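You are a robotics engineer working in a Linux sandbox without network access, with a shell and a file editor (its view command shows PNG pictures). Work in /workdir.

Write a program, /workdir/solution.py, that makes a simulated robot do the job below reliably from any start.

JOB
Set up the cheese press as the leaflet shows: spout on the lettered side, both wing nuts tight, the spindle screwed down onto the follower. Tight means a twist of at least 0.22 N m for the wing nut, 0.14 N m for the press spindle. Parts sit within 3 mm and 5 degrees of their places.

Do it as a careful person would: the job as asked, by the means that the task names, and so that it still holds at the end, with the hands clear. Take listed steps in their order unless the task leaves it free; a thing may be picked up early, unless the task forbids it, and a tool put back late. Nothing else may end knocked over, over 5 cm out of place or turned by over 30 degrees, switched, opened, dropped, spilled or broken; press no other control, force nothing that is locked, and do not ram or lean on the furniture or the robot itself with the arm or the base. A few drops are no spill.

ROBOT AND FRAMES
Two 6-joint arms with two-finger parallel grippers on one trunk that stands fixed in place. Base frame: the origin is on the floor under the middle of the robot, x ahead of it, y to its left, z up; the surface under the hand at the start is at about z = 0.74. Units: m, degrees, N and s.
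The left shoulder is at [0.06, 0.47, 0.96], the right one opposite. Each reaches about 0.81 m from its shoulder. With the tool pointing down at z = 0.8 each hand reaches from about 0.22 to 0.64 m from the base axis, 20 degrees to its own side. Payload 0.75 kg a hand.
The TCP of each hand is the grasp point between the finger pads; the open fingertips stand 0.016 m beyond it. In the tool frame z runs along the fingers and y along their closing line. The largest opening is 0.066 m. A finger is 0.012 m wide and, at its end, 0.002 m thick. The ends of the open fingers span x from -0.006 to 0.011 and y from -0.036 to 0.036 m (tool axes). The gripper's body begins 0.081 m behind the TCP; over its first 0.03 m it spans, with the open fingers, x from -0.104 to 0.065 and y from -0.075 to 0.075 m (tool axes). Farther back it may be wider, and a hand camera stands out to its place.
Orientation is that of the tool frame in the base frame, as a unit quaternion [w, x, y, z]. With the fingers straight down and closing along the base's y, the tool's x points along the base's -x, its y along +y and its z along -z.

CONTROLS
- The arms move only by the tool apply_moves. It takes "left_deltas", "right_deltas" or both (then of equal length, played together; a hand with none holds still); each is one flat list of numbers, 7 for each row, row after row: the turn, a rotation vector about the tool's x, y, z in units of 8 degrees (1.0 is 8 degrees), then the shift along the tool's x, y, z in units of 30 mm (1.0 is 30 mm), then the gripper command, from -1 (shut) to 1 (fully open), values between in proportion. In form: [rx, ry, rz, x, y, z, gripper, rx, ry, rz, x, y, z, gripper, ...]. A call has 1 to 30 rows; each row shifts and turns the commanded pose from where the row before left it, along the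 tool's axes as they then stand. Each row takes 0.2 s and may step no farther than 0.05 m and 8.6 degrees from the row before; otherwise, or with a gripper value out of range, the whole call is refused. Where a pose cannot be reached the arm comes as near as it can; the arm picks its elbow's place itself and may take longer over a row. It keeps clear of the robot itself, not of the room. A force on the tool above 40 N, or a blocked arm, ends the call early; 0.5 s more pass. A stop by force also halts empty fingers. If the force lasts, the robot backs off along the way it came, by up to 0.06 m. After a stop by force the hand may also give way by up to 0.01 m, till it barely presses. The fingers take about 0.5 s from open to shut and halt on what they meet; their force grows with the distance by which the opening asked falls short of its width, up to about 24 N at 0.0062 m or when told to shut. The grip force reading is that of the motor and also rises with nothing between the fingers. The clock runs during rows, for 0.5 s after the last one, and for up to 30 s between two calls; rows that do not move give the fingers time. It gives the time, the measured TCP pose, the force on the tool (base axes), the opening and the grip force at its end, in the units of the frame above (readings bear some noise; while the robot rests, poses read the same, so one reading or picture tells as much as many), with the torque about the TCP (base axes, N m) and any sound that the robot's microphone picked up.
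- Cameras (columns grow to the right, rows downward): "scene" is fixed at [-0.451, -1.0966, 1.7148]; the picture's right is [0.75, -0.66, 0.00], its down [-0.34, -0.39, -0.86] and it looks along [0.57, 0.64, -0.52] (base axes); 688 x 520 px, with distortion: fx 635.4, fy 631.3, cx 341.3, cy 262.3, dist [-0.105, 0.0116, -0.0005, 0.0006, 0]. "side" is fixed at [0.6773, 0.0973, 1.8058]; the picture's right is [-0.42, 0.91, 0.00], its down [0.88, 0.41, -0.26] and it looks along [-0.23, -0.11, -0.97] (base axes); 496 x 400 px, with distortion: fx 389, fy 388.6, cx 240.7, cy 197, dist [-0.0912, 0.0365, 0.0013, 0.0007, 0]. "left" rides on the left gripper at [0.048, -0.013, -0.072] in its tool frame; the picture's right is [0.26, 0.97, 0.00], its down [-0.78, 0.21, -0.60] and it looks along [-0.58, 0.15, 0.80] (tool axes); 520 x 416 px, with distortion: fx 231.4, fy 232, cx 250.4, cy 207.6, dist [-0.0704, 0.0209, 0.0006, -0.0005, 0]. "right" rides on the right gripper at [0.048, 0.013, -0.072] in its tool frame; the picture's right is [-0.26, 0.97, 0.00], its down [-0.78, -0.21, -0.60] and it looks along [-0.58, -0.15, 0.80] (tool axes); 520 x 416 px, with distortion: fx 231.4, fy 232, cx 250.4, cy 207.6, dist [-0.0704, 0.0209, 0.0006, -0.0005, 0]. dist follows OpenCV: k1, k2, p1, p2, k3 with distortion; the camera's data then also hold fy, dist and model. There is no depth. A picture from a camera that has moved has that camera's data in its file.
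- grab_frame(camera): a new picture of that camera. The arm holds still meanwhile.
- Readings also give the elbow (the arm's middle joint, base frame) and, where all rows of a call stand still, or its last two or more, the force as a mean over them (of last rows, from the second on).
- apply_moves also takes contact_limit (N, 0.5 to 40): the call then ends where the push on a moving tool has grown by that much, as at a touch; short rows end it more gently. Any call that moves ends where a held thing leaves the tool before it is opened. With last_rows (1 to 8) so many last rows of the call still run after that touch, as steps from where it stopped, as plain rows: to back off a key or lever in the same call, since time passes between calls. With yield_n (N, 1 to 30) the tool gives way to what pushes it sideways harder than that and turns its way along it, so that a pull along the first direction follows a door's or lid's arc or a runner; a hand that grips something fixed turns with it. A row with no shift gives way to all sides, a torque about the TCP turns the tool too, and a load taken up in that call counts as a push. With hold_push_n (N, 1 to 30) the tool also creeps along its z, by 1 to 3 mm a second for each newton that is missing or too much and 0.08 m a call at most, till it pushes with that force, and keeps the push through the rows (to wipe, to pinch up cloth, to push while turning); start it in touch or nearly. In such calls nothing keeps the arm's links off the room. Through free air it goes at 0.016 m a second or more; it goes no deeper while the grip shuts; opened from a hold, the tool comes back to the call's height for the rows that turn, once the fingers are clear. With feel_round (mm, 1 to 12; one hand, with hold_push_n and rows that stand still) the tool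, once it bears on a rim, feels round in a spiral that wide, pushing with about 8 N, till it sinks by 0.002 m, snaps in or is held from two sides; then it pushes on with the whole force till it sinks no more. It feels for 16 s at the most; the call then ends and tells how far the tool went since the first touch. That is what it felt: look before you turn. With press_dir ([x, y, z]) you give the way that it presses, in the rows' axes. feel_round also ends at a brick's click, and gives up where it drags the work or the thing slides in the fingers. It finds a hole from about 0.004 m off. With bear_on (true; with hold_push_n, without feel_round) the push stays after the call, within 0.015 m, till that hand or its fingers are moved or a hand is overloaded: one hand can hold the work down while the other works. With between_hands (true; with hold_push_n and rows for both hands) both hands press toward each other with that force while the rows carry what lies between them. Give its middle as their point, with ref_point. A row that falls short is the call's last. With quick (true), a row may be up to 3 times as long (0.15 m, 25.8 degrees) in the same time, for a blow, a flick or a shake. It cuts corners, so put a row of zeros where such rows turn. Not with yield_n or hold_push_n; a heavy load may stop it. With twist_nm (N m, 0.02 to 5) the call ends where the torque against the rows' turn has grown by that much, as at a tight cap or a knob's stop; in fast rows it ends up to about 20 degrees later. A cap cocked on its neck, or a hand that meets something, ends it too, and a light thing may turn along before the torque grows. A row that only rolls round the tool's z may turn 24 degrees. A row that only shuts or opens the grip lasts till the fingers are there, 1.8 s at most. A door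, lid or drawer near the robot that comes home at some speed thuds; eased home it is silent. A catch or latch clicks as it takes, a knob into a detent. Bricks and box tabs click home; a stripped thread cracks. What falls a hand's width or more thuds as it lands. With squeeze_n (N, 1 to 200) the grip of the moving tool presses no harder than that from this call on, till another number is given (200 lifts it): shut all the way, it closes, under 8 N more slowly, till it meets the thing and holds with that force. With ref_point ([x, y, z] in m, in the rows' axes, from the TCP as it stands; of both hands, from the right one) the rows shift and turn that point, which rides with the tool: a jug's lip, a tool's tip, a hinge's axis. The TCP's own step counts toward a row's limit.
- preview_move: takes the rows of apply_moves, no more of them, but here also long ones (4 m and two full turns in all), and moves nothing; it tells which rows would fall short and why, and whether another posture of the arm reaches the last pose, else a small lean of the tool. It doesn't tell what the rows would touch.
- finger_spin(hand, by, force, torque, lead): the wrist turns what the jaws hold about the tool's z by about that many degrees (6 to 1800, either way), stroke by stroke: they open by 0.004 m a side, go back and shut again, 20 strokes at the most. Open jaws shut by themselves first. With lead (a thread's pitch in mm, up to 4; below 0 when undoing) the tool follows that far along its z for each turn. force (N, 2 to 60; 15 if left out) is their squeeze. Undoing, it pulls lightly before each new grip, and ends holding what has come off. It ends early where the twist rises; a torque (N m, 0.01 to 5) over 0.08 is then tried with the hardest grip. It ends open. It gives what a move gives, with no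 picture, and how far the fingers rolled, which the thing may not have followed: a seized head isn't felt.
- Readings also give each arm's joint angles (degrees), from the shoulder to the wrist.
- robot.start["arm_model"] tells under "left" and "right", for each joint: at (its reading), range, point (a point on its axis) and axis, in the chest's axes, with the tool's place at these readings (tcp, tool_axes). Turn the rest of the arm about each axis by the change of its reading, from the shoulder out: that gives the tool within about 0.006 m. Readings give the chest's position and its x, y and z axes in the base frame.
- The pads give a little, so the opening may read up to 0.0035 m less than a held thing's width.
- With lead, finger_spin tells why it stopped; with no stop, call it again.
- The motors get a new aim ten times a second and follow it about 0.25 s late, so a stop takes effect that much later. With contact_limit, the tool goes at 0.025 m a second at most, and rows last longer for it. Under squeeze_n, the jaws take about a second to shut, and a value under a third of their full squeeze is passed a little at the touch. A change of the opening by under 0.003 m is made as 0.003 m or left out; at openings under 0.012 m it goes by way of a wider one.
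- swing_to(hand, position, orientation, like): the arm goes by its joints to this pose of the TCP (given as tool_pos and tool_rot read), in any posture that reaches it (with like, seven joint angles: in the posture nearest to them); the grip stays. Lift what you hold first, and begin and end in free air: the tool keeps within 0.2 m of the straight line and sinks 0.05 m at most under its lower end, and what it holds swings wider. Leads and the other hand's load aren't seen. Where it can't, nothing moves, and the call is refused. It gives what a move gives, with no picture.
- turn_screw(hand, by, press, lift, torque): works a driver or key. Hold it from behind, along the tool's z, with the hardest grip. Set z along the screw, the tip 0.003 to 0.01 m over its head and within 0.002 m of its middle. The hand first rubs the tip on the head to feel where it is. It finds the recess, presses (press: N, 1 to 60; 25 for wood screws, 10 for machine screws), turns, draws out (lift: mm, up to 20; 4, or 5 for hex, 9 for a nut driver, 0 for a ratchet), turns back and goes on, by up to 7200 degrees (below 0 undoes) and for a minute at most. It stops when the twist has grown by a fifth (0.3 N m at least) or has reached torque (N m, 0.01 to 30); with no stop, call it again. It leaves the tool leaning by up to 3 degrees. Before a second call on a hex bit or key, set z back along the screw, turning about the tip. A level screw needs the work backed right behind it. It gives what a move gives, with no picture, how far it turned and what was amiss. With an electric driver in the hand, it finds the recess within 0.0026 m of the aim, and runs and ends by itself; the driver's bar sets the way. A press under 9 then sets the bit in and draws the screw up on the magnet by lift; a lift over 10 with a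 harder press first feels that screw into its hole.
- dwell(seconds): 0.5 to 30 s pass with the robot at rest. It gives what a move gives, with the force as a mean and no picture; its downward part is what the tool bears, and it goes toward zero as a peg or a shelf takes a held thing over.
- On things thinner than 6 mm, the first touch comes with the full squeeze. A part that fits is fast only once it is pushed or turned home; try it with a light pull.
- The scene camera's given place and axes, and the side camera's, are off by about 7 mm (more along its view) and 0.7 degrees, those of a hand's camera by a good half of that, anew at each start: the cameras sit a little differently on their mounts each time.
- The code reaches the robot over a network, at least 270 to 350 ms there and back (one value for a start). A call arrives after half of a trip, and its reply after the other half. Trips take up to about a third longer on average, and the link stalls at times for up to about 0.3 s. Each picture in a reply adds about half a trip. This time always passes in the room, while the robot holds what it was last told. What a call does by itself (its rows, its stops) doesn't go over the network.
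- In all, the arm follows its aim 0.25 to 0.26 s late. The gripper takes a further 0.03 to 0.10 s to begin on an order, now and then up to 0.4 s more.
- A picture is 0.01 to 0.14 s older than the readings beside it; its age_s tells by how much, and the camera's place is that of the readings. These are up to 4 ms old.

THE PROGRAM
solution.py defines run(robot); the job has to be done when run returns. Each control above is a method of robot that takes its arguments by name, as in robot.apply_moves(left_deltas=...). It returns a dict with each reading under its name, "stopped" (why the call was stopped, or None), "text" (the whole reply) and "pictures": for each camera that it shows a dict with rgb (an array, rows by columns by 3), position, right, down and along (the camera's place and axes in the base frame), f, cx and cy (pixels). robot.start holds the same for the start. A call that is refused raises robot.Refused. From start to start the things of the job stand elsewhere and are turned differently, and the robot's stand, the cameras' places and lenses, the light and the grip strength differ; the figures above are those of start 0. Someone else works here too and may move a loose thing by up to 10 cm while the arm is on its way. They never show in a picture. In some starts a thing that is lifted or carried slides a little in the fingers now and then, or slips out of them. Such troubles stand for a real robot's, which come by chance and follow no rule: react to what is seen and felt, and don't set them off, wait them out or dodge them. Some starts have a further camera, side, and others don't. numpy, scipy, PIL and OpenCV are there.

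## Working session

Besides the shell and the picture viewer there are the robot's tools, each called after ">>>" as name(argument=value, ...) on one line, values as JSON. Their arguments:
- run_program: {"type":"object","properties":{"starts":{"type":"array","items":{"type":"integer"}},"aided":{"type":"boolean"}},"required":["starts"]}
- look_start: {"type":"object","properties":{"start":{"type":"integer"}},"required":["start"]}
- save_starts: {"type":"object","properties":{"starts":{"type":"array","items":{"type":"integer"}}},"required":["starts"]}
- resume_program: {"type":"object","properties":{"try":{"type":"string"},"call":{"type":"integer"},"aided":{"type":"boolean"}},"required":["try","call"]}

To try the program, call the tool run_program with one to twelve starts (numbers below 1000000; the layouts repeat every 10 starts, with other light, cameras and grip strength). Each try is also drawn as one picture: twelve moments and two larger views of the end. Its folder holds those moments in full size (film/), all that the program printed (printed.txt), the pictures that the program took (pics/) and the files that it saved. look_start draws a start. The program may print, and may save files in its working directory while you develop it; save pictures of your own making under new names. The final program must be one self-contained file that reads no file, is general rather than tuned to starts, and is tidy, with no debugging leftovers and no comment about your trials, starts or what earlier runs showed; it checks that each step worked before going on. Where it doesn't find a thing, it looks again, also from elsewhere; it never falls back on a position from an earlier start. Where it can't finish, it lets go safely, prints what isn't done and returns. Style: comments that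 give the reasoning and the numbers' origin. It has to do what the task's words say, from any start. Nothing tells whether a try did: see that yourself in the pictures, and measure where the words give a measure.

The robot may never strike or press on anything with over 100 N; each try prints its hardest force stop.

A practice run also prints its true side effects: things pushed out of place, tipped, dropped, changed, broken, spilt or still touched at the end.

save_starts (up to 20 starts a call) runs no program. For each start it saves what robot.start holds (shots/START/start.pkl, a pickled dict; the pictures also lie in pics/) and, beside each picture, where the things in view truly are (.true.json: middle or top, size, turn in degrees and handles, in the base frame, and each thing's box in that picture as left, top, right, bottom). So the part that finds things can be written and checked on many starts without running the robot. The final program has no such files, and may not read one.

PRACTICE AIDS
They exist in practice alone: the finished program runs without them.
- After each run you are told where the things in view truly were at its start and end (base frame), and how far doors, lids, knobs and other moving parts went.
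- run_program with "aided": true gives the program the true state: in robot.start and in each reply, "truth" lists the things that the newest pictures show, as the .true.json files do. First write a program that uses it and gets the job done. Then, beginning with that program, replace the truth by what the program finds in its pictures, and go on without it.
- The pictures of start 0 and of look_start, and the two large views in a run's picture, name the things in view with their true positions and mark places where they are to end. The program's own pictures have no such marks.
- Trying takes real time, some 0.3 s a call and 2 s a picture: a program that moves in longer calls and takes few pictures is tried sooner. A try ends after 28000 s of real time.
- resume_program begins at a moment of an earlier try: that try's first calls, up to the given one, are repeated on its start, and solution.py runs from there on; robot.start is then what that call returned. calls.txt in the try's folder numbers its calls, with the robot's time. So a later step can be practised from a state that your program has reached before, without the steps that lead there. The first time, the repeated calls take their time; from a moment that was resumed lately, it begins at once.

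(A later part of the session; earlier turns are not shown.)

```bash
cd /workdir; wc -l src/* dev/*.py; cat src/a_geometry.py src/b_shapes.py
```

```text
   126 src/a_geometry.py
   254 src/b_shapes.py
   265 src/c_view.py
   172 src/d_hand.py
   163 src/e_find.py
   104 src/f_scene.py
   198 src/f_sight.py
    74 src/g_skills.py
    95 src/h_drag.py
    28 src/i_parts.py
   162 src/j_job.py
    27 dev/b1.py
    15 dev/calls.py
    20 dev/d1.py
    14 dev/d2.py
    19 dev/d3.py
    14 dev/d4.py
    66 dev/devlib.py
    12 dev/draw.py
    16 dev/e1.py
    19 dev/e2.py
    25 dev/e3.py
    18 dev/e4.py
    19 dev/f1.py
    33 dev/f2.py
    14 dev/f3.py
     9 dev/lag.py
    21 dev/m1.py
    22 dev/m2.py
    36 dev/m3.py
    39 dev/m4.py
    62 dev/m5.py
    38 dev/m6.py
    14 dev/mont.py
    31 dev/n1.py
     8 dev/n2.py
     6 dev/om.py
    22 dev/replay010.py
    16 dev/t1.py
    19 dev/t2.py
    22 dev/t3.py
    43 dev/t4.py
    16 dev/t5.py
    15 dev/t6.py
    14 dev/t7.py
    62 dev/tail.py
    12 dev/tr.py
    39 dev/x1.py
    28 dev/x2.py
    17 dev/x3.py
    25 dev/x4.py
    64 dev/x_lib.py
   151 dev/x_vis.py
    12 dev/zoom.py
  2835 total
"""Sets up the cheese press with two soft arms and their hand cameras."""
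import contextlib
import functools
import itertools
from collections import namedtuple

import cv2
import numpy as np
from scipy.spatial import ConvexHull, cKDTree
from scipy.spatial.transform import Rotation

# ---------------------------------------------------------------- geometry
# Poses are 4x4 matrices. A twist is a small shift (m) and turn (rad) in one 6-vector.

X, Y, Z = np.eye(3)
TABLE = 0.74
inv = np.linalg.inv
norm = np.linalg.norm


class Trouble(Exception):
    """A step did not work; the text says what was seen."""


def shift(*offset):
    pose = np.eye(4)
    pose[:3, 3] = np.ravel(offset)
    return pose


def turn(axis, degrees):
    pose = np.eye(4)
    pose[:3, :3] = cv2.Rodrigues(np.radians(degrees) * np.asarray(axis, float))[0]
    return pose


def place(pose, points):
    return points @ pose[:3, :3].T + pose[:3, 3]


def nudged(pose, twist):
    """The pose shifted, and turned about its own origin, in the axes that it is given in."""
    result = turn(twist[3:], np.degrees(1)) @ pose
    result[:3, 3] = pose[:3, 3] + twist[:3]
    return result


def twist_between(start, end):
    return np.r_[end[:3, 3] - start[:3, 3], Rotation.from_matrix(end[:3, :3] @ start[:3, :3].T).as_rotvec()]


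def cross_matrix(v):
    return np.array([[0, -v[2], v[1]], [v[2], 0, -v[0]], [-v[1], v[0], 0]])


def spread(mm, degrees):
    """Standard deviations of a twist; each argument is one number or one for each axis."""
    return np.r_[np.ones(3) * mm / 1000, np.ones(3) * np.radians(degrees)]


def heading(vector):
    return np.degrees(np.arctan2(vector[1], vector[0]))


def angle_between(a, b):
    return np.degrees(np.arctan2(norm(np.cross(a, b)), a @ b))


def wrapped(degrees, period=360):
    return (degrees + period / 2) % period - period / 2


def pointing(azimuth, lean, roll=0):
    """A tool that points down, leans by so much towards the azimuth and is then rolled about its fingers."""
    return turn(Z, azimuth) @ turn(Y, 180 - lean) @ turn(Z, roll)


# -------------------------------------------------------------- kinematics
# Link lengths and joint ranges are those of robot.start["arm_model"]. The six angles are waist, shoulder,
# elbow, forearm roll, wrist pitch and wrist roll. The left arm reads its three roll joints with the other sign.

SHOULDER = {'left': np.array([0.06, 0.47, 0.96]), 'right': np.array([0.06, -0.47, 0.96])}
JOINT_SIGN = {'left': np.array([-1, 1, 1, -1, 1, -1]), 'right': np.ones(6)}
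JOINT_AXES = (Z, Y, Y, Z, Y, Z)
LINKS = np.array([[0, 0, 0], [0.06, 0, 0.3], [0, 0, 0.3], [0, 0, 0], [0, 0, 0], [0, 0, 0.1997]])
# Some degrees inside the ranges. Elbow and wrist pitch also stay off their stretched, singular positions.
JOINT_LOW = np.array([-120, -90, 30, -165, 12, -168])
JOINT_HIGH = np.array([120, 66, 165, 165, 120, 168])


def chain(side, angles):
    """The joints' axes, a point on each, and the tool's pose."""
    pose, axes, points = shift(SHOULDER[side]), [], []
    for axis, angle, link in zip(JOINT_AXES, angles, LINKS):
        axes.append(pose[:3, :3] @ axis)
        points.append(pose[:3, 3])
        pose = pose @ turn(axis, angle) @ shift(link)
    return np.array(axes), np.array(points), pose


def joint_angles(side, tool):
    """The angles with the elbow up and the wrist bent down, or None beyond the arm's reach."""
    upper, fore = norm(LINKS[1]), norm(LINKS[2])
    wrist = place(tool, -LINKS[5]) - SHOULDER[side]
    cosine = (wrist @ wrist - upper ** 2 - fore ** 2) / (2 * upper * fore)
    if abs(cosine) > 1:
        return None
    bend, crook = np.arccos(cosine), np.arctan2(LINKS[1, 0], LINKS[1, 2])
    lean = np.arctan2(norm(wrist[:2]), wrist[2]) - np.arctan2(fore * np.sin(bend), upper + fore * cosine)
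    rest = (turn(Z, heading(wrist)) @ turn(Y, np.degrees(lean + bend))).T @ tool
    return np.r_[heading(wrist), np.degrees([lean - crook, bend + crook]), heading(rest[:2, 2]),
                 angle_between(rest[:3, 2], Z), heading([-rest[2, 0], rest[2, 1]])]


def gravity_torques(side, angles):
    """Rough N m on each joint from upper arm, forearm and gripper; they only scale the sag."""
    axes, points, tool = chain(side, angles)
    masses = ((0.8, 0.3 * points[1] + 0.7 * points[2], 1), (0.75, 0.4 * points[2] + 0.6 * points[3], 2),
              (0.9, place(tool, np.array([-0.01, 0, -0.115])), 5))
    torques = np.zeros(6)
    for mass, centre, last in masses:
        lever = centre - points[:last + 1]
        torques[:last + 1] += 9.81 * mass * (lever[:, 0] * axes[:last + 1, 1] - lever[:, 1] * axes[:last + 1, 0])
    return torques


# ------------------------------------------------------------------ shapes

class Shape:
    """A rigid thing made of convex blocks and upright rings, with points along the edges that pictures show."""

    def __init__(self, step):
        self.step = step
        self.edge_points = self.edge_ways = self.skin = np.zeros((0, 3))
        self.blocks, self.rings, self.rounding = [], [], None

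    def _edges(self, points, ways, seen):
        self.skin = np.vstack([self.skin, points])
        if seen:
            self.edge_points = np.vstack([self.edge_points, points])
            self.edge_ways = np.vstack([self.edge_ways, ways])

    def line(self, start, end, seen=True):
        way = np.subtract(end, start)
        count = max(2, round(norm(way) / self.step))
        self._edges(start + np.outer((np.arange(count) + 0.5) / count, way), np.tile(way / norm(way), (count, 1)), seen)
        return self

    def circle(self, z, radius, x=0, y=0, seen=True):
        angles = np.linspace(0, 2 * np.pi, max(12, int(2 * np.pi * radius / self.step)), endpoint=False)
        out = np.c_[np.cos(angles), np.sin(angles), 0 * angles]
        self._edges([x, y, z] + radius * out, np.cross(Z, out), seen)
        return self

    def block(self, *layers, seen=True):
        """The convex body through these polygons, which have equally many corners."""
        layers = np.array(layers, float)
        for start, end in itertools.chain(zip(layers.reshape(-1, 3), np.roll(layers, 1, 1).reshape(-1, 3)),
                                          zip(layers[:-1].reshape(-1, 3), layers[1:].reshape(-1, 3))):
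            self.line(start, end, seen)
        self.skin = np.vstack([self.skin, *layers])
        self.blocks.append(np.unique(ConvexHull(layers.reshape(-1, 3)).equations.round(7), axis=0))
        return self

    def box(self, xs, ys, zs, seen=True):
        corners = (xs[0], ys[0]), (xs[1], ys[0]), (xs[1], ys[1]), (xs[0], ys[1])
        return self.block(*[[(x, y, z) for x, y in corners] for z in zs], seen=seen)

    def ring(self, zs, radius, bore=0, x=0, y=0, rims=(True, True), seen=True):
        for z, rim in zip(zs, rims):
            for r in filter(None, (radius, bore)):
                self.circle(z, r, x, y, seen and rim)
        for out in (X, Y, -X, -Y):
            self.line([x, y, zs[0]] + radius * out, [x, y, zs[1]] + radius * out, seen=False)
        self.rings.append((x, y, *zs, radius, bore, seen))
        return self

    def without(self, test):
        keep = ~test(*self.edge_points.T)
        self.edge_points, self.edge_ways = self.edge_points[keep], self.edge_ways[keep]
        return self

    def outline(self, eye):
        """Edge points and their directions, with the rings' outlines as they are seen from the eye."""
        points, ways = [self.edge_points], [self.edge_ways]
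        for x, y, low, high, radius, _, seen in self.rings:
            if seen:
                count = max(2, round((high - low) / self.step))
                towards = np.arctan2(eye[1] - y, eye[0] - x)
                half = np.arccos(min(1, radius / (np.hypot(eye[0] - x, eye[1] - y) + 1e-9)))
                for angle in (towards - half, towards + half):
                    foot = [x + radius * np.cos(angle), y + radius * np.sin(angle), low]
                    points.append(foot + np.outer((np.arange(count) + 0.5) / count, (high - low) * Z))
                    ways.append(np.tile(Z, (count, 1)))
        return np.vstack(points), np.vstack(ways)

    def rounded(self, points, ways, eye):
        """Moves the points on the first block's edges to where these show if they are rounded off."""
        if not self.rounding:
            return points
        planes = self.blocks[0]
        out = (abs(points @ planes[:, :3].T + planes[:, 3]) < 1e-6) @ planes[:, :3]
        grazing = np.cross(ways, eye - points)
        grazing *= np.sign((grazing * out).sum(1, keepdims=True)) / norm(grazing, axis=1, keepdims=True)
        shows = np.where((grazing * out).sum(1, keepdims=True) > 1, grazing, out / np.sqrt(2))
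        return points + self.rounding * (shows - out) * (norm(out, axis=1, keepdims=True) > 1.2)

    def hides(self, points, eye, grow=-0.0002):
        """Which points have the shape, grown by so much, between themselves and the eye."""
        way = eye - points + 1e-9
        hidden = np.zeros(len(points), bool)
        for planes in self.blocks:
            rate = way @ planes[:, :3].T
            cut = (grow - planes[:, 3] - points @ planes[:, :3].T) / rate
            hidden |= np.where(rate > 0, cut, 1).min(1, initial=1) > np.where(rate < 0, cut, 0).max(1, initial=0)
        flat = (way[:, :2] ** 2).sum(1)
        for x, y, low, high, radius, bore, _ in self.rings:
            ends = (np.array([[low - grow], [high + grow]]) - points[:, 2]) / way[:, 2]
            out = points[:, :2] - [x, y]
            nearest = -(out * way[:, :2]).sum(1) / flat
            miss = (out ** 2).sum(1) / flat - nearest ** 2
            outer, inner = (np.sqrt(np.maximum(r ** 2 / flat - miss, 0)) for r in (radius + grow, max(bore - grow, 0)))
            enter = np.maximum(np.maximum(ends.min(0), 0), nearest - outer)
            leave = np.minimum(np.minimum(ends.max(0), 1), nearest + outer)
            hidden |= (leave > enter) & ((not bore) | (enter < nearest - inner) | (leave > nearest + inner))
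        return hidden

    def distance(self, points):
        """How far the nearest of the points is outside (below 0: inside); a little too low at corners."""
        least = [(points @ planes[:, :3].T + planes[:, 3]).max(1).min() for planes in self.blocks]
        for x, y, low, high, radius, bore, _ in self.rings:
            out = np.hypot(points[:, 0] - x, points[:, 1] - y)
            across = np.maximum(out - radius, bore - out) if bore else out - radius
            least.append(np.maximum(across, np.maximum(low - points[:, 2], points[:, 2] - high)).min())
        return min(least)

    def done(self):
        self.middle = (self.skin.min(0) + self.skin.max(0)) / 2
        self.radius = norm(self.skin - self.middle, axis=1).max()
        return self


def clearance(shape, pose, other, other_pose, enough=0.03):
    apart = norm(place(pose, shape.middle) - place(other_pose, other.middle)) - shape.radius - other.radius
    if apart > enough:
        return apart
    relative = inv(other_pose) @ pose
    return min(other.distance(place(relative, shape.skin)), shape.distance(place(inv(relative), other.skin)))


# The parts' sizes, measured in close pictures. Each has its origin in the middle of its underside, z up.
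ROD_X, ROD_TOP, ROD_RADIUS = 0.095, 0.2055, 0.004
BASE_HALF, BASE_TOP = (0.12, 0.08), 0.035
TUBE_LENGTH, BAR_HEIGHT, WASHER_HEIGHT, SPINDLE_LENGTH = 0.124, 0.02, 0.004, 0.074
BOARD_TOP, SPOUT_LENGTH = 0.01, 0.1046
BOARD_HALF, STANDS, STAND_TOP = (0.11, 0.09), ((-0.08, -0.057), (-0.01, -0.057)), 0.02
PLATES = {'base': (BASE_HALF, BASE_TOP), 'board': (BOARD_HALF, BOARD_TOP)}
SIGNS = (-1, 1)


def both(half):
    return -half, half


def base_shape():
    """It stands on hidden feet. The lettering, and so the spout, is on the side of -y. Rods and pegs taper."""
    shape = Shape(0.006).box(both(BASE_HALF[0]), both(BASE_HALF[1]), (0.005, BASE_TOP))
    shape.rounding = 0.0025
    for sign in SIGNS:
        shape.ring((BASE_TOP, 0.2015), ROD_RADIUS, x=sign * ROD_X, rims=(True, False))
        shape.ring((0.2015, ROD_TOP), 0.003, x=sign * ROD_X, seen=False)
        for other in SIGNS:
            shape.ring((BASE_TOP, 0.043), 0.0038, x=sign * 0.0475, y=other * 0.0475, rims=(True, False))
            shape.ring((0.043, 0.047), 0.002, x=sign * 0.0475, y=other * 0.0475, seen=False)
    return shape


def tray_shape():
    """A round dish with four nubs that centre the mold; its wall is open towards the spout, along -y."""
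    shape = Shape(0.004).ring((0.002, 0.0198), 0.062, 0.0588, rims=(False, True)).circle(0.0018, 0.062)
    for sign in SIGNS:
        shape.box((sign * 0.0112, sign * 0.0137), (-SPOUT_LENGTH, -0.06), (0.0018, 0.02))
        for other in SIGNS:
            shape.ring((0.003, 0.0095), 0.0028, x=sign * 0.037, y=other * 0.037, rims=(False, False))
    shape.without(lambda x, y, z: (abs(x) < 0.016) & (y < 0) & (y > -0.0621))
    return shape.ring((0, 0.003), 0.061, seen=False).box(both(0.0137), (-SPOUT_LENGTH, -0.06), (0.0018, 0.003), seen=False)


def mold_shape():
    """It is filled with curd up to 58 mm."""
    shape = Shape(0.005).ring((0.058, 0.085), 0.048, 0.0448, rims=(False, True)).circle(0.0016, 0.048)
    return shape.ring((0, 0.0584), 0.048, rims=(False, False)).circle(0.0584, 0.0445)


def follower_shape():
    shape = Shape(0.004).ring((0, 0.008), 0.0435).ring((0.008, 0.0425), 0.0178, rims=(True, False))
    return shape.ring((0.0425, 0.045), 0.0155, seen=False).circle(0.045, 0.0155)


def crossbar_shape():
    shape = Shape(0.005).box(both(0.115), both(0.017), (0, BAR_HEIGHT))
    for x, radius in ((-ROD_X, 0.0045), (ROD_X, 0.0045), (0, 0.0068), (0, 0.011)):
        shape.circle(BAR_HEIGHT, radius, x)
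    return shape


def nut_shape():
    """The wings lie along x."""
    shape = Shape(0.0025).ring((0, 0.0146), 0.0081, 0.004)
    wing = (0.008, 0.0037), (0.0209, 0.0101), (0.0226, 0.0209), (0.0148, 0.0228), (0.008, 0.014)
    for sign in SIGNS:
        shape.block(*[[(sign * x, y, z) for x, z in wing] for y in both(0.0014)])
    return shape


def spindle_shape():
    """A plain pilot, the thread, and an eight-sided knob with flats that face x and y."""
    shape = Shape(0.003).ring((0, 0.003), 0.003, rims=(True, False)).ring((0.003, 0.026), 0.0042, rims=(False, False))
    shape.ring((0.026, 0.0535), 0.0052, rims=(False, False))
    corners = np.array([place(turn(Z, 22.5 + 45 * k), X) for k in range(8)]) / np.cos(np.radians(22.5))
    knob = (0.0535, 0.0145), (0.0571, 0.0205), (0.071, 0.0205), (SPINDLE_LENGTH, 0.0173)
    return shape.block(*[corners * half + z * Z for z, half in knob])


def board_shape():
    """The parts board with the spindle's holder and the two stands that the washers lie on."""
    shape = Shape(0.007).box(both(BOARD_HALF[0]), both(BOARD_HALF[1]), (0, BOARD_TOP))
    shape.box((0.052, 0.088), (0.032, 0.068), (BOARD_TOP, 0.045)).circle(0.045, 0.007, 0.07, 0.05)
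    for x, y in STANDS:
        shape.box((x - 0.005, x + 0.005), (y - 0.013, y + 0.013), (BOARD_TOP, STAND_TOP), seen=False)
    return shape


def leaflet_shape():
    """An A3 sheet that leans back on its stand; the origin is the middle of its foot."""
    shape = Shape(0.012).block(*[[(x, 0, 0), (x, 0.134, 0.265), (x, 0.193, 0)] for x in both(0.21)])
    return shape.without(lambda x, y, z: y > 0.51 * z + 0.002)


SHAPES = {kind: shape.done() for kind, shape in {
    'base': base_shape(), 'tray': tray_shape(), 'mold': mold_shape(), 'follower': follower_shape(),
    'tube': Shape(0.004).ring((0, TUBE_LENGTH), 0.01, 0.0043), 'crossbar': crossbar_shape(),
    'washer': Shape(0.002).ring((0, WASHER_HEIGHT), 0.013, 0.00436), 'nut': nut_shape(),
    'spindle': spindle_shape(), 'board': board_shape(), 'leaflet': leaflet_shape()}.items()}

# A finger in the tool frame as (z, x from, x to, thickness), from the hand pictures and the robot's description.
FINGER = (0.0162, -0.0013, 0.0087, 0.002), (-0.02, -0.0145, 0.0155, 0.0172), (-0.07, -0.032, 0.027, 0.04)
PAD_X = 0.003  # the middle of the fingertips
# The finger's edges that the hand camera sees against the room; y counts outwards from the pad.
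FINGER_EDGES = (((0.0087, -0.0001, 0.0165), (-0.0013, -0.0004, 0.0158)),
                ((-0.0013, -0.0004, 0.0158), (-0.0233, 0.0057, -0.045)),
                ((0.0087, -0.0001, 0.0165), (0.0155, 0.0172, -0.02)))


@functools.lru_cache(100)
def fingers_shape(gap):
    shape = Shape(0.006)
    for sign in SIGNS:
        shape.block(*[[(x, sign * (gap / 2 + y), z) for x, y in ((back, 0), (front, 0), (front, thick), (back, thick))]
                      for z, back, front, thick in FINGER], seen=False)
    return shape.done()


def finger_edges(gap):
    shape = Shape(0.003)
    for sign, ends in itertools.product(SIGNS, FINGER_EDGES):
        shape.line(*[np.array([x, sign * (gap / 2 + y), z]) for x, y, z in ends])
    return shape.done()


# The gripper behind the fingers: rail, motor, the bracket on one side and the camera on the other.
GRIPPER = (Shape(0.012).box(both(0.035), both(0.075), (-0.14, -0.07)).box(both(0.04), both(0.04), (-0.23, -0.14))
           .box((-0.11, -0.03), both(0.035), (-0.16, -0.1)).box((0.03, 0.07), both(0.035), (-0.11, -0.058)).done())

# What belongs to the robot's place: its platform, the arms' feet, and the wall behind the table.
PLATFORM_EDGE = 0.185
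ROOM = (Shape(1).box((-0.4, PLATFORM_EDGE), both(0.6), (0.5, 0.81)).box((0.92, 1.2), both(1), (0.5, 2))
        .ring((0.8, 1.02), 0.09, 0, *SHOULDER['left'][:2]).ring((0.8, 1.02), 0.09, 0, *SHOULDER['right'][:2]).done())
```

```bash
cd /workdir; cat src/c_view.py src/d_hand.py
```

```text
# ---------------------------------------------------------------- pictures

# The best twist; what the picture alone says of it, in information form; how many edge points, and what part fit.
Fit = namedtuple('Fit', 'twist information pull points quality')
NO_FIT = Fit(np.zeros(6), np.zeros((6, 6)), np.zeros(6), 0, 0)
EDGE_WAYS = 8
BORDER = 64


class View:
    """One picture of a hand camera. Its pose is kept up to date by the filter."""

    def __init__(self, picture, camera):
        self.camera = camera
        self.image = cv2.GaussianBlur(picture['rgb'].astype(np.float32), (0, 0), 0.6)
        self.size = np.array(self.image.shape[1::-1])
        self.focal = np.array([picture['f'], picture.get('fy', picture['f'])])
        self.centre = np.array([picture['cx'], picture['cy']])
        self.distortion = np.array(picture.get('dist', np.zeros(5)), float)
        self.covered = np.zeros(self.image.shape[:2], bool)
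        self.maps, self.fits = {}, {}

    @property
    def eye(self):
        return self.camera.pose[:3, 3]

    def project(self, points):
        """Pixels of the points; those behind or far beside the camera come out beside the picture."""
        local = place(inv(self.camera.pose), points)
        x, y = np.moveaxis(np.clip(local[..., :2] / np.maximum(local[..., 2:], 1e-6), -2, 2), -1, 0)
        k1, k2, p1, p2, k3 = self.distortion
        r2 = x * x + y * y
        radial = 1 + r2 * (k1 + r2 * (k2 + r2 * k3))
        return self.centre + self.focal * np.stack([x * radial + 2 * p1 * x * y + p2 * (r2 + 2 * x * x),
                                                    y * radial + 2 * p2 * x * y + p1 * (r2 + 2 * y * y)], -1)

    def rays(self, pixels):
        plane = cv2.undistortPoints(((pixels - self.centre) / self.focal).reshape(-1, 1, 2), np.eye(3), self.distortion)
        return np.c_[plane[:, 0], np.ones(len(plane))] @ self.camera.pose[:3, :3].T

    def at_height(self, pixels, z):
        rays = self.rays(np.asarray(pixels, float))
        return self.eye + rays * (z - self.eye[2]) / np.minimum(rays[:, 2:], -1e-3)

    def cover(self, shape, pose):
        """Marks the pixels that show this shape (the fingers), so that its edges are not taken for a part's."""
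        columns, rows = (np.arange(2, n, 4.0) for n in self.size)
        far = self.eye + self.rays(np.stack(np.meshgrid(columns, rows), -1))
        hidden = shape.hides(place(inv(pose), far), place(inv(pose), self.eye), 0.0005)
        self.covered = cv2.resize(hidden.reshape(len(rows), -1).astype(np.float32), self.size) > 0.2

    def free(self, pixels):
        index = np.clip(pixels.round().astype(int), 0, self.size - 1)
        return ((pixels > 3) & (pixels < self.size - 4)).all(-1) & ~self.covered[index[..., 1], index[..., 0]]

    def sample(self, pixels, layer=None):
        flat = pixels.reshape(len(pixels), -1, 2).astype(np.float32)
        values = cv2.remap(self.image if layer is None else layer, flat, None, cv2.INTER_LINEAR,
                           borderMode=cv2.BORDER_REPLICATE)
        return values.reshape(pixels.shape[:-1] + values.shape[2:])

    def outline(self, shape, pose, blockers=()):
        """The shape's visible edge points in the room, their pixels and the edges' normals in the picture."""
        eye = place(inv(pose), self.eye)
        local, ways = shape.outline(eye)
        points = place(pose, shape.rounded(local, ways, eye))
        pixels = self.project(points)
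        seen = np.flatnonzero(self.free(pixels))
        seen = seen[~shape.hides(local[seen], eye)]
        for other, other_pose in blockers:
            seen = seen[~other.hides(place(inv(other_pose), points[seen]), place(inv(other_pose), self.eye), 0.0005)]
        along = self.project(points[seen] + 1e-4 * ways[seen] @ pose[:3, :3].T) - pixels[seen]
        along /= norm(along, axis=1, keepdims=True) + 1e-12
        return points[seen], pixels[seen], along[:, ::-1] * [1, -1]

    def flow(self, points, about):
        """How the points' pixels move with a twist about that point: (points, 2, 6)."""
        steps = np.stack([self.project(points + 1e-6 * axis) - self.project(points) for axis in (X, Y, Z)], -1) * 1e6
        return np.concatenate([steps, np.cross((points - about)[:, None], steps)], -1)

    def nearest_edges(self, pixels, normals, reach):
        """For each pixel the offset along its normal to the most likely edge, and that edge's contrast."""
        offsets = np.arange(-reach - 1, reach + 1.01, 0.5)
        track = pixels[:, None] + normals[:, None] * offsets[:, None]
        colours = sum(self.sample(track + k * normals[:, None, ::-1] * [1, -1]) for k in (-1, 0, 1)) / 3
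        slope = norm(colours[:, 2:] - colours[:, :-2], axis=2)
        before, here, after = slope[:, :-2], slope[:, 1:-1], slope[:, 2:]
        found = offsets[2:-2] + np.clip(0.25 * (before - after) / np.minimum(before - 2 * here + after, -1e-6), -1, 1)
        # Contrast counts against the brightness; the 25 keeps the grain of dark places from passing as edges.
        contrast = (here >= before) * (here > after) * here / (colours[:, 2:-2].mean(2) + 25)
        best = np.arange(len(pixels)), (np.minimum(contrast, 0.25) * np.exp(-(found / reach) ** 2)).argmax(1)
        return found[best], contrast[best]

    def edge_maps(self, level=0):
        """For each of some directions, how near every pixel is to such an edge (0 to 255), with a border.

        With each level the edges are spread twice as wide."""
        if level not in self.maps:
            if level:
                size = 2 ** level + 1
                maps = [cv2.blur(cv2.dilate(edge, np.ones((size - 2, size - 2))), (size, size)) for edge in self.edge_maps(level - 1)]
            else:
                gx, gy = (cv2.Sobel(self.image, -1, *order) / 8 for order in ((1, 0), (0, 1)))
                slopes = [norm(gx * float(np.cos(a)) + gy * float(np.sin(a)), axis=2) for a in np.arange(EDGE_WAYS) * np.pi / EDGE_WAYS]
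                edges = [10 * (slopes[k] - slopes[k - EDGE_WAYS // 2]) / (self.image.mean(2) + 25) for k in range(EDGE_WAYS)]
                maps = [self.bordered(cv2.GaussianBlur(np.clip(edge, 0, 1), (0, 0), 1.0), 0.15) for edge in edges]
            self.maps[level] = np.array(maps)
        return self.maps[level]

    def bordered(self, layer, unknown):
        return (255 * np.pad(np.where(self.covered, unknown, layer), BORDER, constant_values=unknown)).astype(np.uint8)

    def index(self, pixels):
        return np.clip(pixels.round().astype(int) + BORDER, 0, self.size + 2 * BORDER - 1)

    def colours(self):
        """Every pixel's colour against the green table's; where little of that shows, as this camera last saw it."""
        if 'colours' not in self.maps:
            red, green, blue = np.moveaxis(np.log(self.image + 8), -1, 0)
            colours = np.dstack([red - green, blue - green, green])
            pixels = self.project(np.mgrid[0.22:0.8:0.01, -0.6:0.6:0.01, TABLE:1].reshape(3, -1).T)
            table = colours[tuple(pixels[self.free(pixels)].round().astype(int).T[::-1])]
            table = table[(table[:, 0] < -0.07) & (table[:, 1] < 0)]
            if len(table) > 150 or not hasattr(self.camera, 'table'):
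                self.camera.table = np.median(table, 0)
            self.maps['colours'] = colours - self.camera.table
        return self.maps['colours']

    def edge_scores(self, pixels, normals, level=0):
        index = self.index(pixels)
        way = np.round(np.arctan2(normals[..., 1], normals[..., 0]) / np.pi * EDGE_WAYS).astype(int) % EDGE_WAYS
        return self.edge_maps(level)[way, index[..., 1], index[..., 0]].mean(-1) / 255

    def fit(self, shape, pose, covariance, blockers=()):
        """The twist of the shape that lays its edges on the picture's, given how uncertain the pose is."""
        root = np.linalg.cholesky(covariance + 1e-12 * np.eye(6))
        points, pixels, normals = self.outline(shape, pose, blockers)
        if len(points) < 12:
            return NO_FIT
        some = slice(0, None, len(points) // 150 + 1)
        pixels, normals, flow = pixels[some], normals[some], self.flow(points[some], pose[:3, 3]) @ root
        doubt = np.percentile(norm(np.einsum('ni,nij->nj', normals, flow), axis=1), 70)
        fits, draw = [], np.random.default_rng(0)
        while len(fits) < (4 if doubt > 1 else 1) and all(fit.quality < 0.9 for _, fit in fits):
            # Where the edges may be pixels away, draw likely twists and home in on those that score best.
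            best, width = np.zeros((1, 6)), 1.3 * (doubt > 1)
            while width * doubt > 0.4:
                tries = np.vstack([best, best[draw.integers(len(best), size=900)] + width * draw.normal(size=(900, 6))])
                level = int(np.clip(np.log2(width * doubt) - len(fits) % 2 - 0.5, 0, 3))
                scores = self.edge_scores(pixels + np.moveaxis(flow @ tries.T, -1, 0), normals, level)
                best, width = tries[np.argsort(0.004 * (tries ** 2).sum(1) - scores)[:12]], 0.6 * width
            units, fit = self.refine(shape, pose, root, best[0], blockers)
            fits.append((fit.quality - 0.004 * units @ units, fit))
        return max(fits, key=lambda scored: scored[0])[1]

    def refine(self, shape, pose, root, units, blockers):
        """Gauss-Newton with ever shorter searches, in units of the prior's spread.

        Neighbouring points share their errors, so all together count as no more than 20 measurements of 0.5 px."""
        for reach in (4, 3, 3, 2, 2):
            points, pixels, normals = self.outline(shape, nudged(pose, root @ units), blockers)
            if len(points) < 12:
                return units, NO_FIT
            rows = np.einsum('ni,nij->nj', normals, self.flow(points, pose[:3, 3] + (root @ units)[:3]))
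            offsets, contrast = self.nearest_edges(pixels, normals, reach)
            weights = np.clip(contrast / 0.1, 0, 1) * (contrast > 0.03) / (1 + (offsets / (0.3 * reach)) ** 2) ** 2
            weights *= min(1, 20 / (weights.sum() + 1e-9)) / 0.5 ** 2
            information = rows.T @ (rows * weights[:, None])
            pull = information @ root @ units + rows.T @ (weights * offsets)
            units = np.linalg.solve(np.eye(6) + root.T @ information @ root, root.T @ pull)
        return units, Fit(root @ units, information, pull, len(points), np.mean((abs(offsets) < 1) & (contrast > 0.03)))


# ------------------------------------------------------------------ filter

class Thing:
    """Something with a pose in its parent's frame. Its errors are a twist in the parent's axes."""
    unknowns, lost = 6, False

    def __init__(self, name, shape=None, parent=None, local=np.eye(4)):
        self.name, self.shape, self.parent, self.local = name, shape, parent, local

    @property
    def pose(self):
        return self.parent.pose @ self.local if self.parent else self.local

    def effect(self, about):
        """The twist about that point of the room which each of the unknowns causes."""
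        axes = self.parent.pose[:3, :3] if self.parent else np.eye(3)
        return np.block([[axes, cross_matrix(self.pose[:3, 3] - about) @ axes], [np.zeros((3, 3)), axes]])

    def correct(self, step):
        self.local = nudged(self.local, step)


class Linkage(Thing):
    """An arm's true tool pose. Each joint is off its reading by an offset, a sag and a play that gravity takes up."""
    unknowns = 18
    # In degrees, and degrees for each N m: the sizes that the robot's description and calibration pictures give.
    SPREAD = np.array([1, 1, 1, 2.5, 2.5, 2.5, 0, 0.06, 0.1, 0.6, 0.6, 0.6, 0, 0, 0, 0.12, 0.12, 0.12])

    def __init__(self, side):
        super().__init__(side + ' arm')
        self.side, self.errors = side, np.zeros(18)

    def basis(self, angles):
        torques = gravity_torques(self.side, angles)
        return np.hstack([np.eye(6), np.diag(torques), np.diag(np.tanh(torques / 0.05))])

    def set(self, angles):
        self.angles, self.terms = angles, self.basis(angles)
        self.correct(0)

    def effect(self, about):
        return np.radians(np.hstack([np.cross(self.axes, about - self.pivots), self.axes]).T) @ self.terms

    def correct(self, step):
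        self.errors = self.errors + step
        self.axes, self.pivots, self.local = chain(self.side, self.angles + self.terms @ self.errors)


class Filter:
    """One Kalman filter for both arms' errors, the cameras' mounts and all parts' poses."""

    def __init__(self):
        self.slots, self.covariance = {}, np.zeros((0, 0))

    def put(self, thing, deviations):
        """Takes the thing in, or forgets how it was measured; it is now known this well."""
        if thing not in self.slots:
            self.slots[thing] = slice(len(self.covariance), len(self.covariance) + thing.unknowns)
            self.covariance = np.pad(self.covariance, (0, thing.unknowns))
        self.fade(thing, 0, deviations)
        return thing

    def fade(self, thing, keep, deviations):
        slot = self.slots[thing]
        self.covariance[slot] *= keep
        self.covariance[:, slot] *= keep
        self.covariance[slot, slot] += np.diag(np.square(deviations))

    def effect(self, thing, about):
        matrix = np.zeros((6, len(self.covariance)))
        while thing:
            matrix[:, self.slots[thing]] = thing.effect(about)
            thing = thing.parent
        return matrix

    def relative(self, thing, other):
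        """How the unknowns move the thing against the other, and the covariance of that twist."""
        about = thing.pose[:3, 3]
        matrix = self.effect(thing, about) - self.effect(other, about)
        return matrix, matrix @ self.covariance @ matrix.T

    def learn(self, thing, other, fit):
        """Takes in a fit of the thing against the other."""
        matrix, covariance = self.relative(thing, other)
        shared = self.covariance @ matrix.T
        gain = shared @ inv(np.eye(6) + fit.information @ covariance)
        self.covariance -= gain @ fit.information @ shared.T
        self.covariance = (self.covariance + self.covariance.T) / 2
        for each, slot in self.slots.items():
            each.correct(gain[slot] @ fit.pull)


# ------------------------------------------------------------------- hands

# What the joint errors do not explain: it changes over about 25 degrees of joint travel.
HAND_SLACK = spread([0.7, 0.7, 0.9], [0.25, 0.25, 0.15])
MOUNT_SLACK = spread(3, 0.4)
FULL_GAP = 0.066
# A command never runs farther ahead of a joint than this (degrees); the motors are at their limit by then.
MOST_TRAIL = 2.5


def camera_pose(picture):
    pose = shift(picture['position'])
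    pose[:3, :3] = Rotation.from_matrix(np.array([picture[axis] for axis in ('right', 'down', 'along')]).T).as_matrix()
    return pose


class Hand(Thing):
    """One arm with its gripper and camera. Poses are true ones; angles are as the motors read them."""

    def __init__(self, robot, belief, side):
        super().__init__(side, GRIPPER, belief.put(Linkage(side), Linkage.SPREAD))
        self.robot, self.belief, self.side = robot, belief, side
        belief.put(self, HAND_SLACK)
        self.parent.set(self.read_angles(robot.start))
        self.take(robot.start)
        self.mount = inv(self.read_pose(robot.start)) @ camera_pose(robot.start['pictures'][side])
        self.camera = belief.put(Thing(side + ' camera', None, self, self.mount), MOUNT_SLACK)
        self.command, self.opening, self.held = self.angles - self.friction(self.angles)[0], self.gap, None

    @property
    def angles(self):
        return self.parent.angles

    def read_pose(self, reply):
        pose = shift(reply[self.side + '_tool_pos'])
        pose[:3, :3] = Rotation.from_quat(np.roll(reply[self.side + '_tool_rot'], -1)).as_matrix()
        return pose

    def read_angles(self, reply):
        """From the tool's pose, which is read more finely than the joints are."""
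        coarse = np.delete(reply[self.side + '_joint angles'], 2) * JOINT_SIGN[self.side]
        fine = joint_angles(self.side, self.read_pose(reply))
        return fine if fine is not None and abs(fine - coarse).max() < 3 else coarse

    def take(self, reply):
        self.moved_to(self.read_angles(reply))
        self.gap = reply[self.side + '_finger_gap']
        self.force, self.torque = (np.array(reply[self.side + key]) for key in ('_wrist_force', '_ft_torque'))

    def moved_to(self, angles):
        travel = abs(angles - self.angles).max()
        keep = np.exp(-travel / 25 - 0.04 * min(travel, 1))
        self.local = nudged(np.eye(4), keep * twist_between(np.eye(4), self.local))
        self.belief.fade(self, keep, np.sqrt(1 - keep ** 2) * HAND_SLACK)
        self.parent.set(angles)

    def picture(self, picture=None):
        """A new view. The joints creep, so the arm's pose is taken from the picture's own data."""
        picture = picture or self.robot.grab_frame(camera=self.side)['pictures'][self.side]
        angles = joint_angles(self.side, camera_pose(picture) @ inv(self.mount))
        if angles is not None and abs(angles - self.angles).max() < 5:
            self.moved_to(angles)
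        view = View(picture, self.camera)
        view.hand, view.angles = self, self.angles
        if self.gap > 0.055 and not self.held:
            self.sight_fingers(view)
        view.cover(fingers_shape(round(self.gap, 3)), self.pose)
        return view

    def sight_fingers(self, view):
        """The open fingers tell where on the gripper the camera sits."""
        covariance = self.belief.relative(self, self.camera)[1]
        if covariance[:3, :3].trace() > 0.0005 ** 2:
            fit = view.fit(finger_edges(self.gap), self.pose, covariance)
            if fit.quality > 0.6:
                self.belief.learn(self, self.camera, fit)

    def aim(self, pose):
        """The motor angles that bring the tool truly to the pose, or None."""
        angles = joint_angles(self.side, pose @ inv(self.local))
        if angles is None or (angles < JOINT_LOW).any() or (angles > JOINT_HIGH).any():
            return None
        return angles - self.parent.basis(angles) @ self.parent.errors

    def friction(self, angles):
        """A joint rests within a band round its command: the band's middle and half width, in degrees."""
        torques = gravity_torques(self.side, angles)
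        return (np.array([0, 0.45, 0.45, 0, 0, 0]) + np.array([0, 0.07, 0, 2, 0.5, 0]) * torques,
                np.array([0.12, 0.35, 0.42, 0.27, 0.27, 0.22]) + np.array([0, 0.055, 0, 0, 0, 0]) * abs(torques))

    def send(self, commands, **options):
        """Commands these motor angles one after the other. Returns why the robot stopped early, or None."""
        rows, last = [], chain(self.side, self.command)[2]
        for command in commands:
            pose = chain(self.side, command)[2]
            step = twist_between(np.eye(4), inv(last) @ pose)
            rows.append([*np.degrees(step[3:]) / 8, *step[:3] / 0.03, 2 * self.opening / FULL_GAP - 1])
            last = pose
        for first in range(0, len(rows), 30):
            deltas = np.clip(rows[first:first + 30], -9, [9] * 6 + [1]).ravel().tolist()
            self.reply = self.robot.apply_moves(**{self.side + '_deltas': deltas}, **options)
            self.take(self.reply)
            if self.reply['stopped']:
                self.command = self.angles - self.friction(self.angles)[0]
                return self.reply['stopped']
        self.command = commands[-1]
        return None

    def follow(self, path, touching=False, **options):
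        """Moves through these motor angles, leading each joint by the friction that it has to overcome.

        In free air the command ends in the middle of the friction band, where the joints do not creep."""
        middle, half = self.friction(self.angles)
        start = last = self.angles
        trail, commands = np.clip(start - self.command - middle, -MOST_TRAIL, MOST_TRAIL), []
        for angles in path:
            middle, half = self.friction(angles)
            way = np.sign(angles - last)
            due = np.clip(abs(angles - last) / 0.06 - 0.3, 0, 1) * (-way * trail < half)
            trail = trail + due * (-way * half - trail)
            commands.append(angles - middle - trail)
            last = angles
        commands += [commands[-1]] * 2 + [last - middle] * (not touching)
        stopped = self.send(subdivided([self.command] + commands, self.side), **options)
        if not stopped and not touching:
            # Only changes of the command matter, so loads and model errors are dropped from the reckoning here.
            trail = np.where(abs(self.angles - start) > 2, 0, self.angles - self.command - middle)
            self.command = self.angles - middle - np.clip(trail, -half, half)
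        return stopped

    def line(self, goal, step=0.012):
        """Motor angles along the straight way to the pose."""
        start = self.pose
        twist = twist_between(start, goal)
        count = int(max(norm(twist[:3]) / step, np.degrees(norm(twist[3:])) / 4)) + 1
        path = [self.aim(nudged(start, twist * k / count)) for k in range(1, count + 1)]
        if path[-1] is None:
            raise Trouble(f'the {self.side} hand does not reach {goal[:3, 3].round(3)}')
        return [angles for angles in path if angles is not None]

    def move(self, goal, step=0.012, **options):
        return self.follow(self.line(goal, step), **options)

    def settle(self, goal, within=0.001, point=np.zeros(3), tries=6):
        """Corrects until that point of the tool is so near its goal; the joints stick and slip by about 1 mm."""
        for _ in range(tries):
            error = twist_between(self.pose @ shift(point), goal @ shift(point))
            if norm(error[:3]) < within and np.degrees(norm(error[3:])) < max(0.8, 500 * within):
                return True
            if self.move(goal):
                break
        return False

    def relax(self):
        """Takes back what the command has run ahead of the arm while it touched something."""
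        self.send(subdivided([self.command, self.angles - self.friction(self.angles)[0]], self.side))

    def grip(self, opening, squeeze=200):
        self.opening = min(opening, FULL_GAP)
        return self.send([self.command], squeeze_n=squeeze)


def subdivided(path, side):
    """The path after its first point, with points put in so that no row exceeds 35 mm or 7.5 degrees."""
    result = []
    for start, end in zip(path, path[1:]):
        twist = twist_between(chain(side, start)[2], chain(side, end)[2])
        count = int(max(norm(twist[:3]) / 0.035, np.degrees(norm(twist[3:])) / 7.5, abs(end - start).max() / 12)) + 1
        result += list(np.linspace(start, end, count + 1)[1:])
    return result
```

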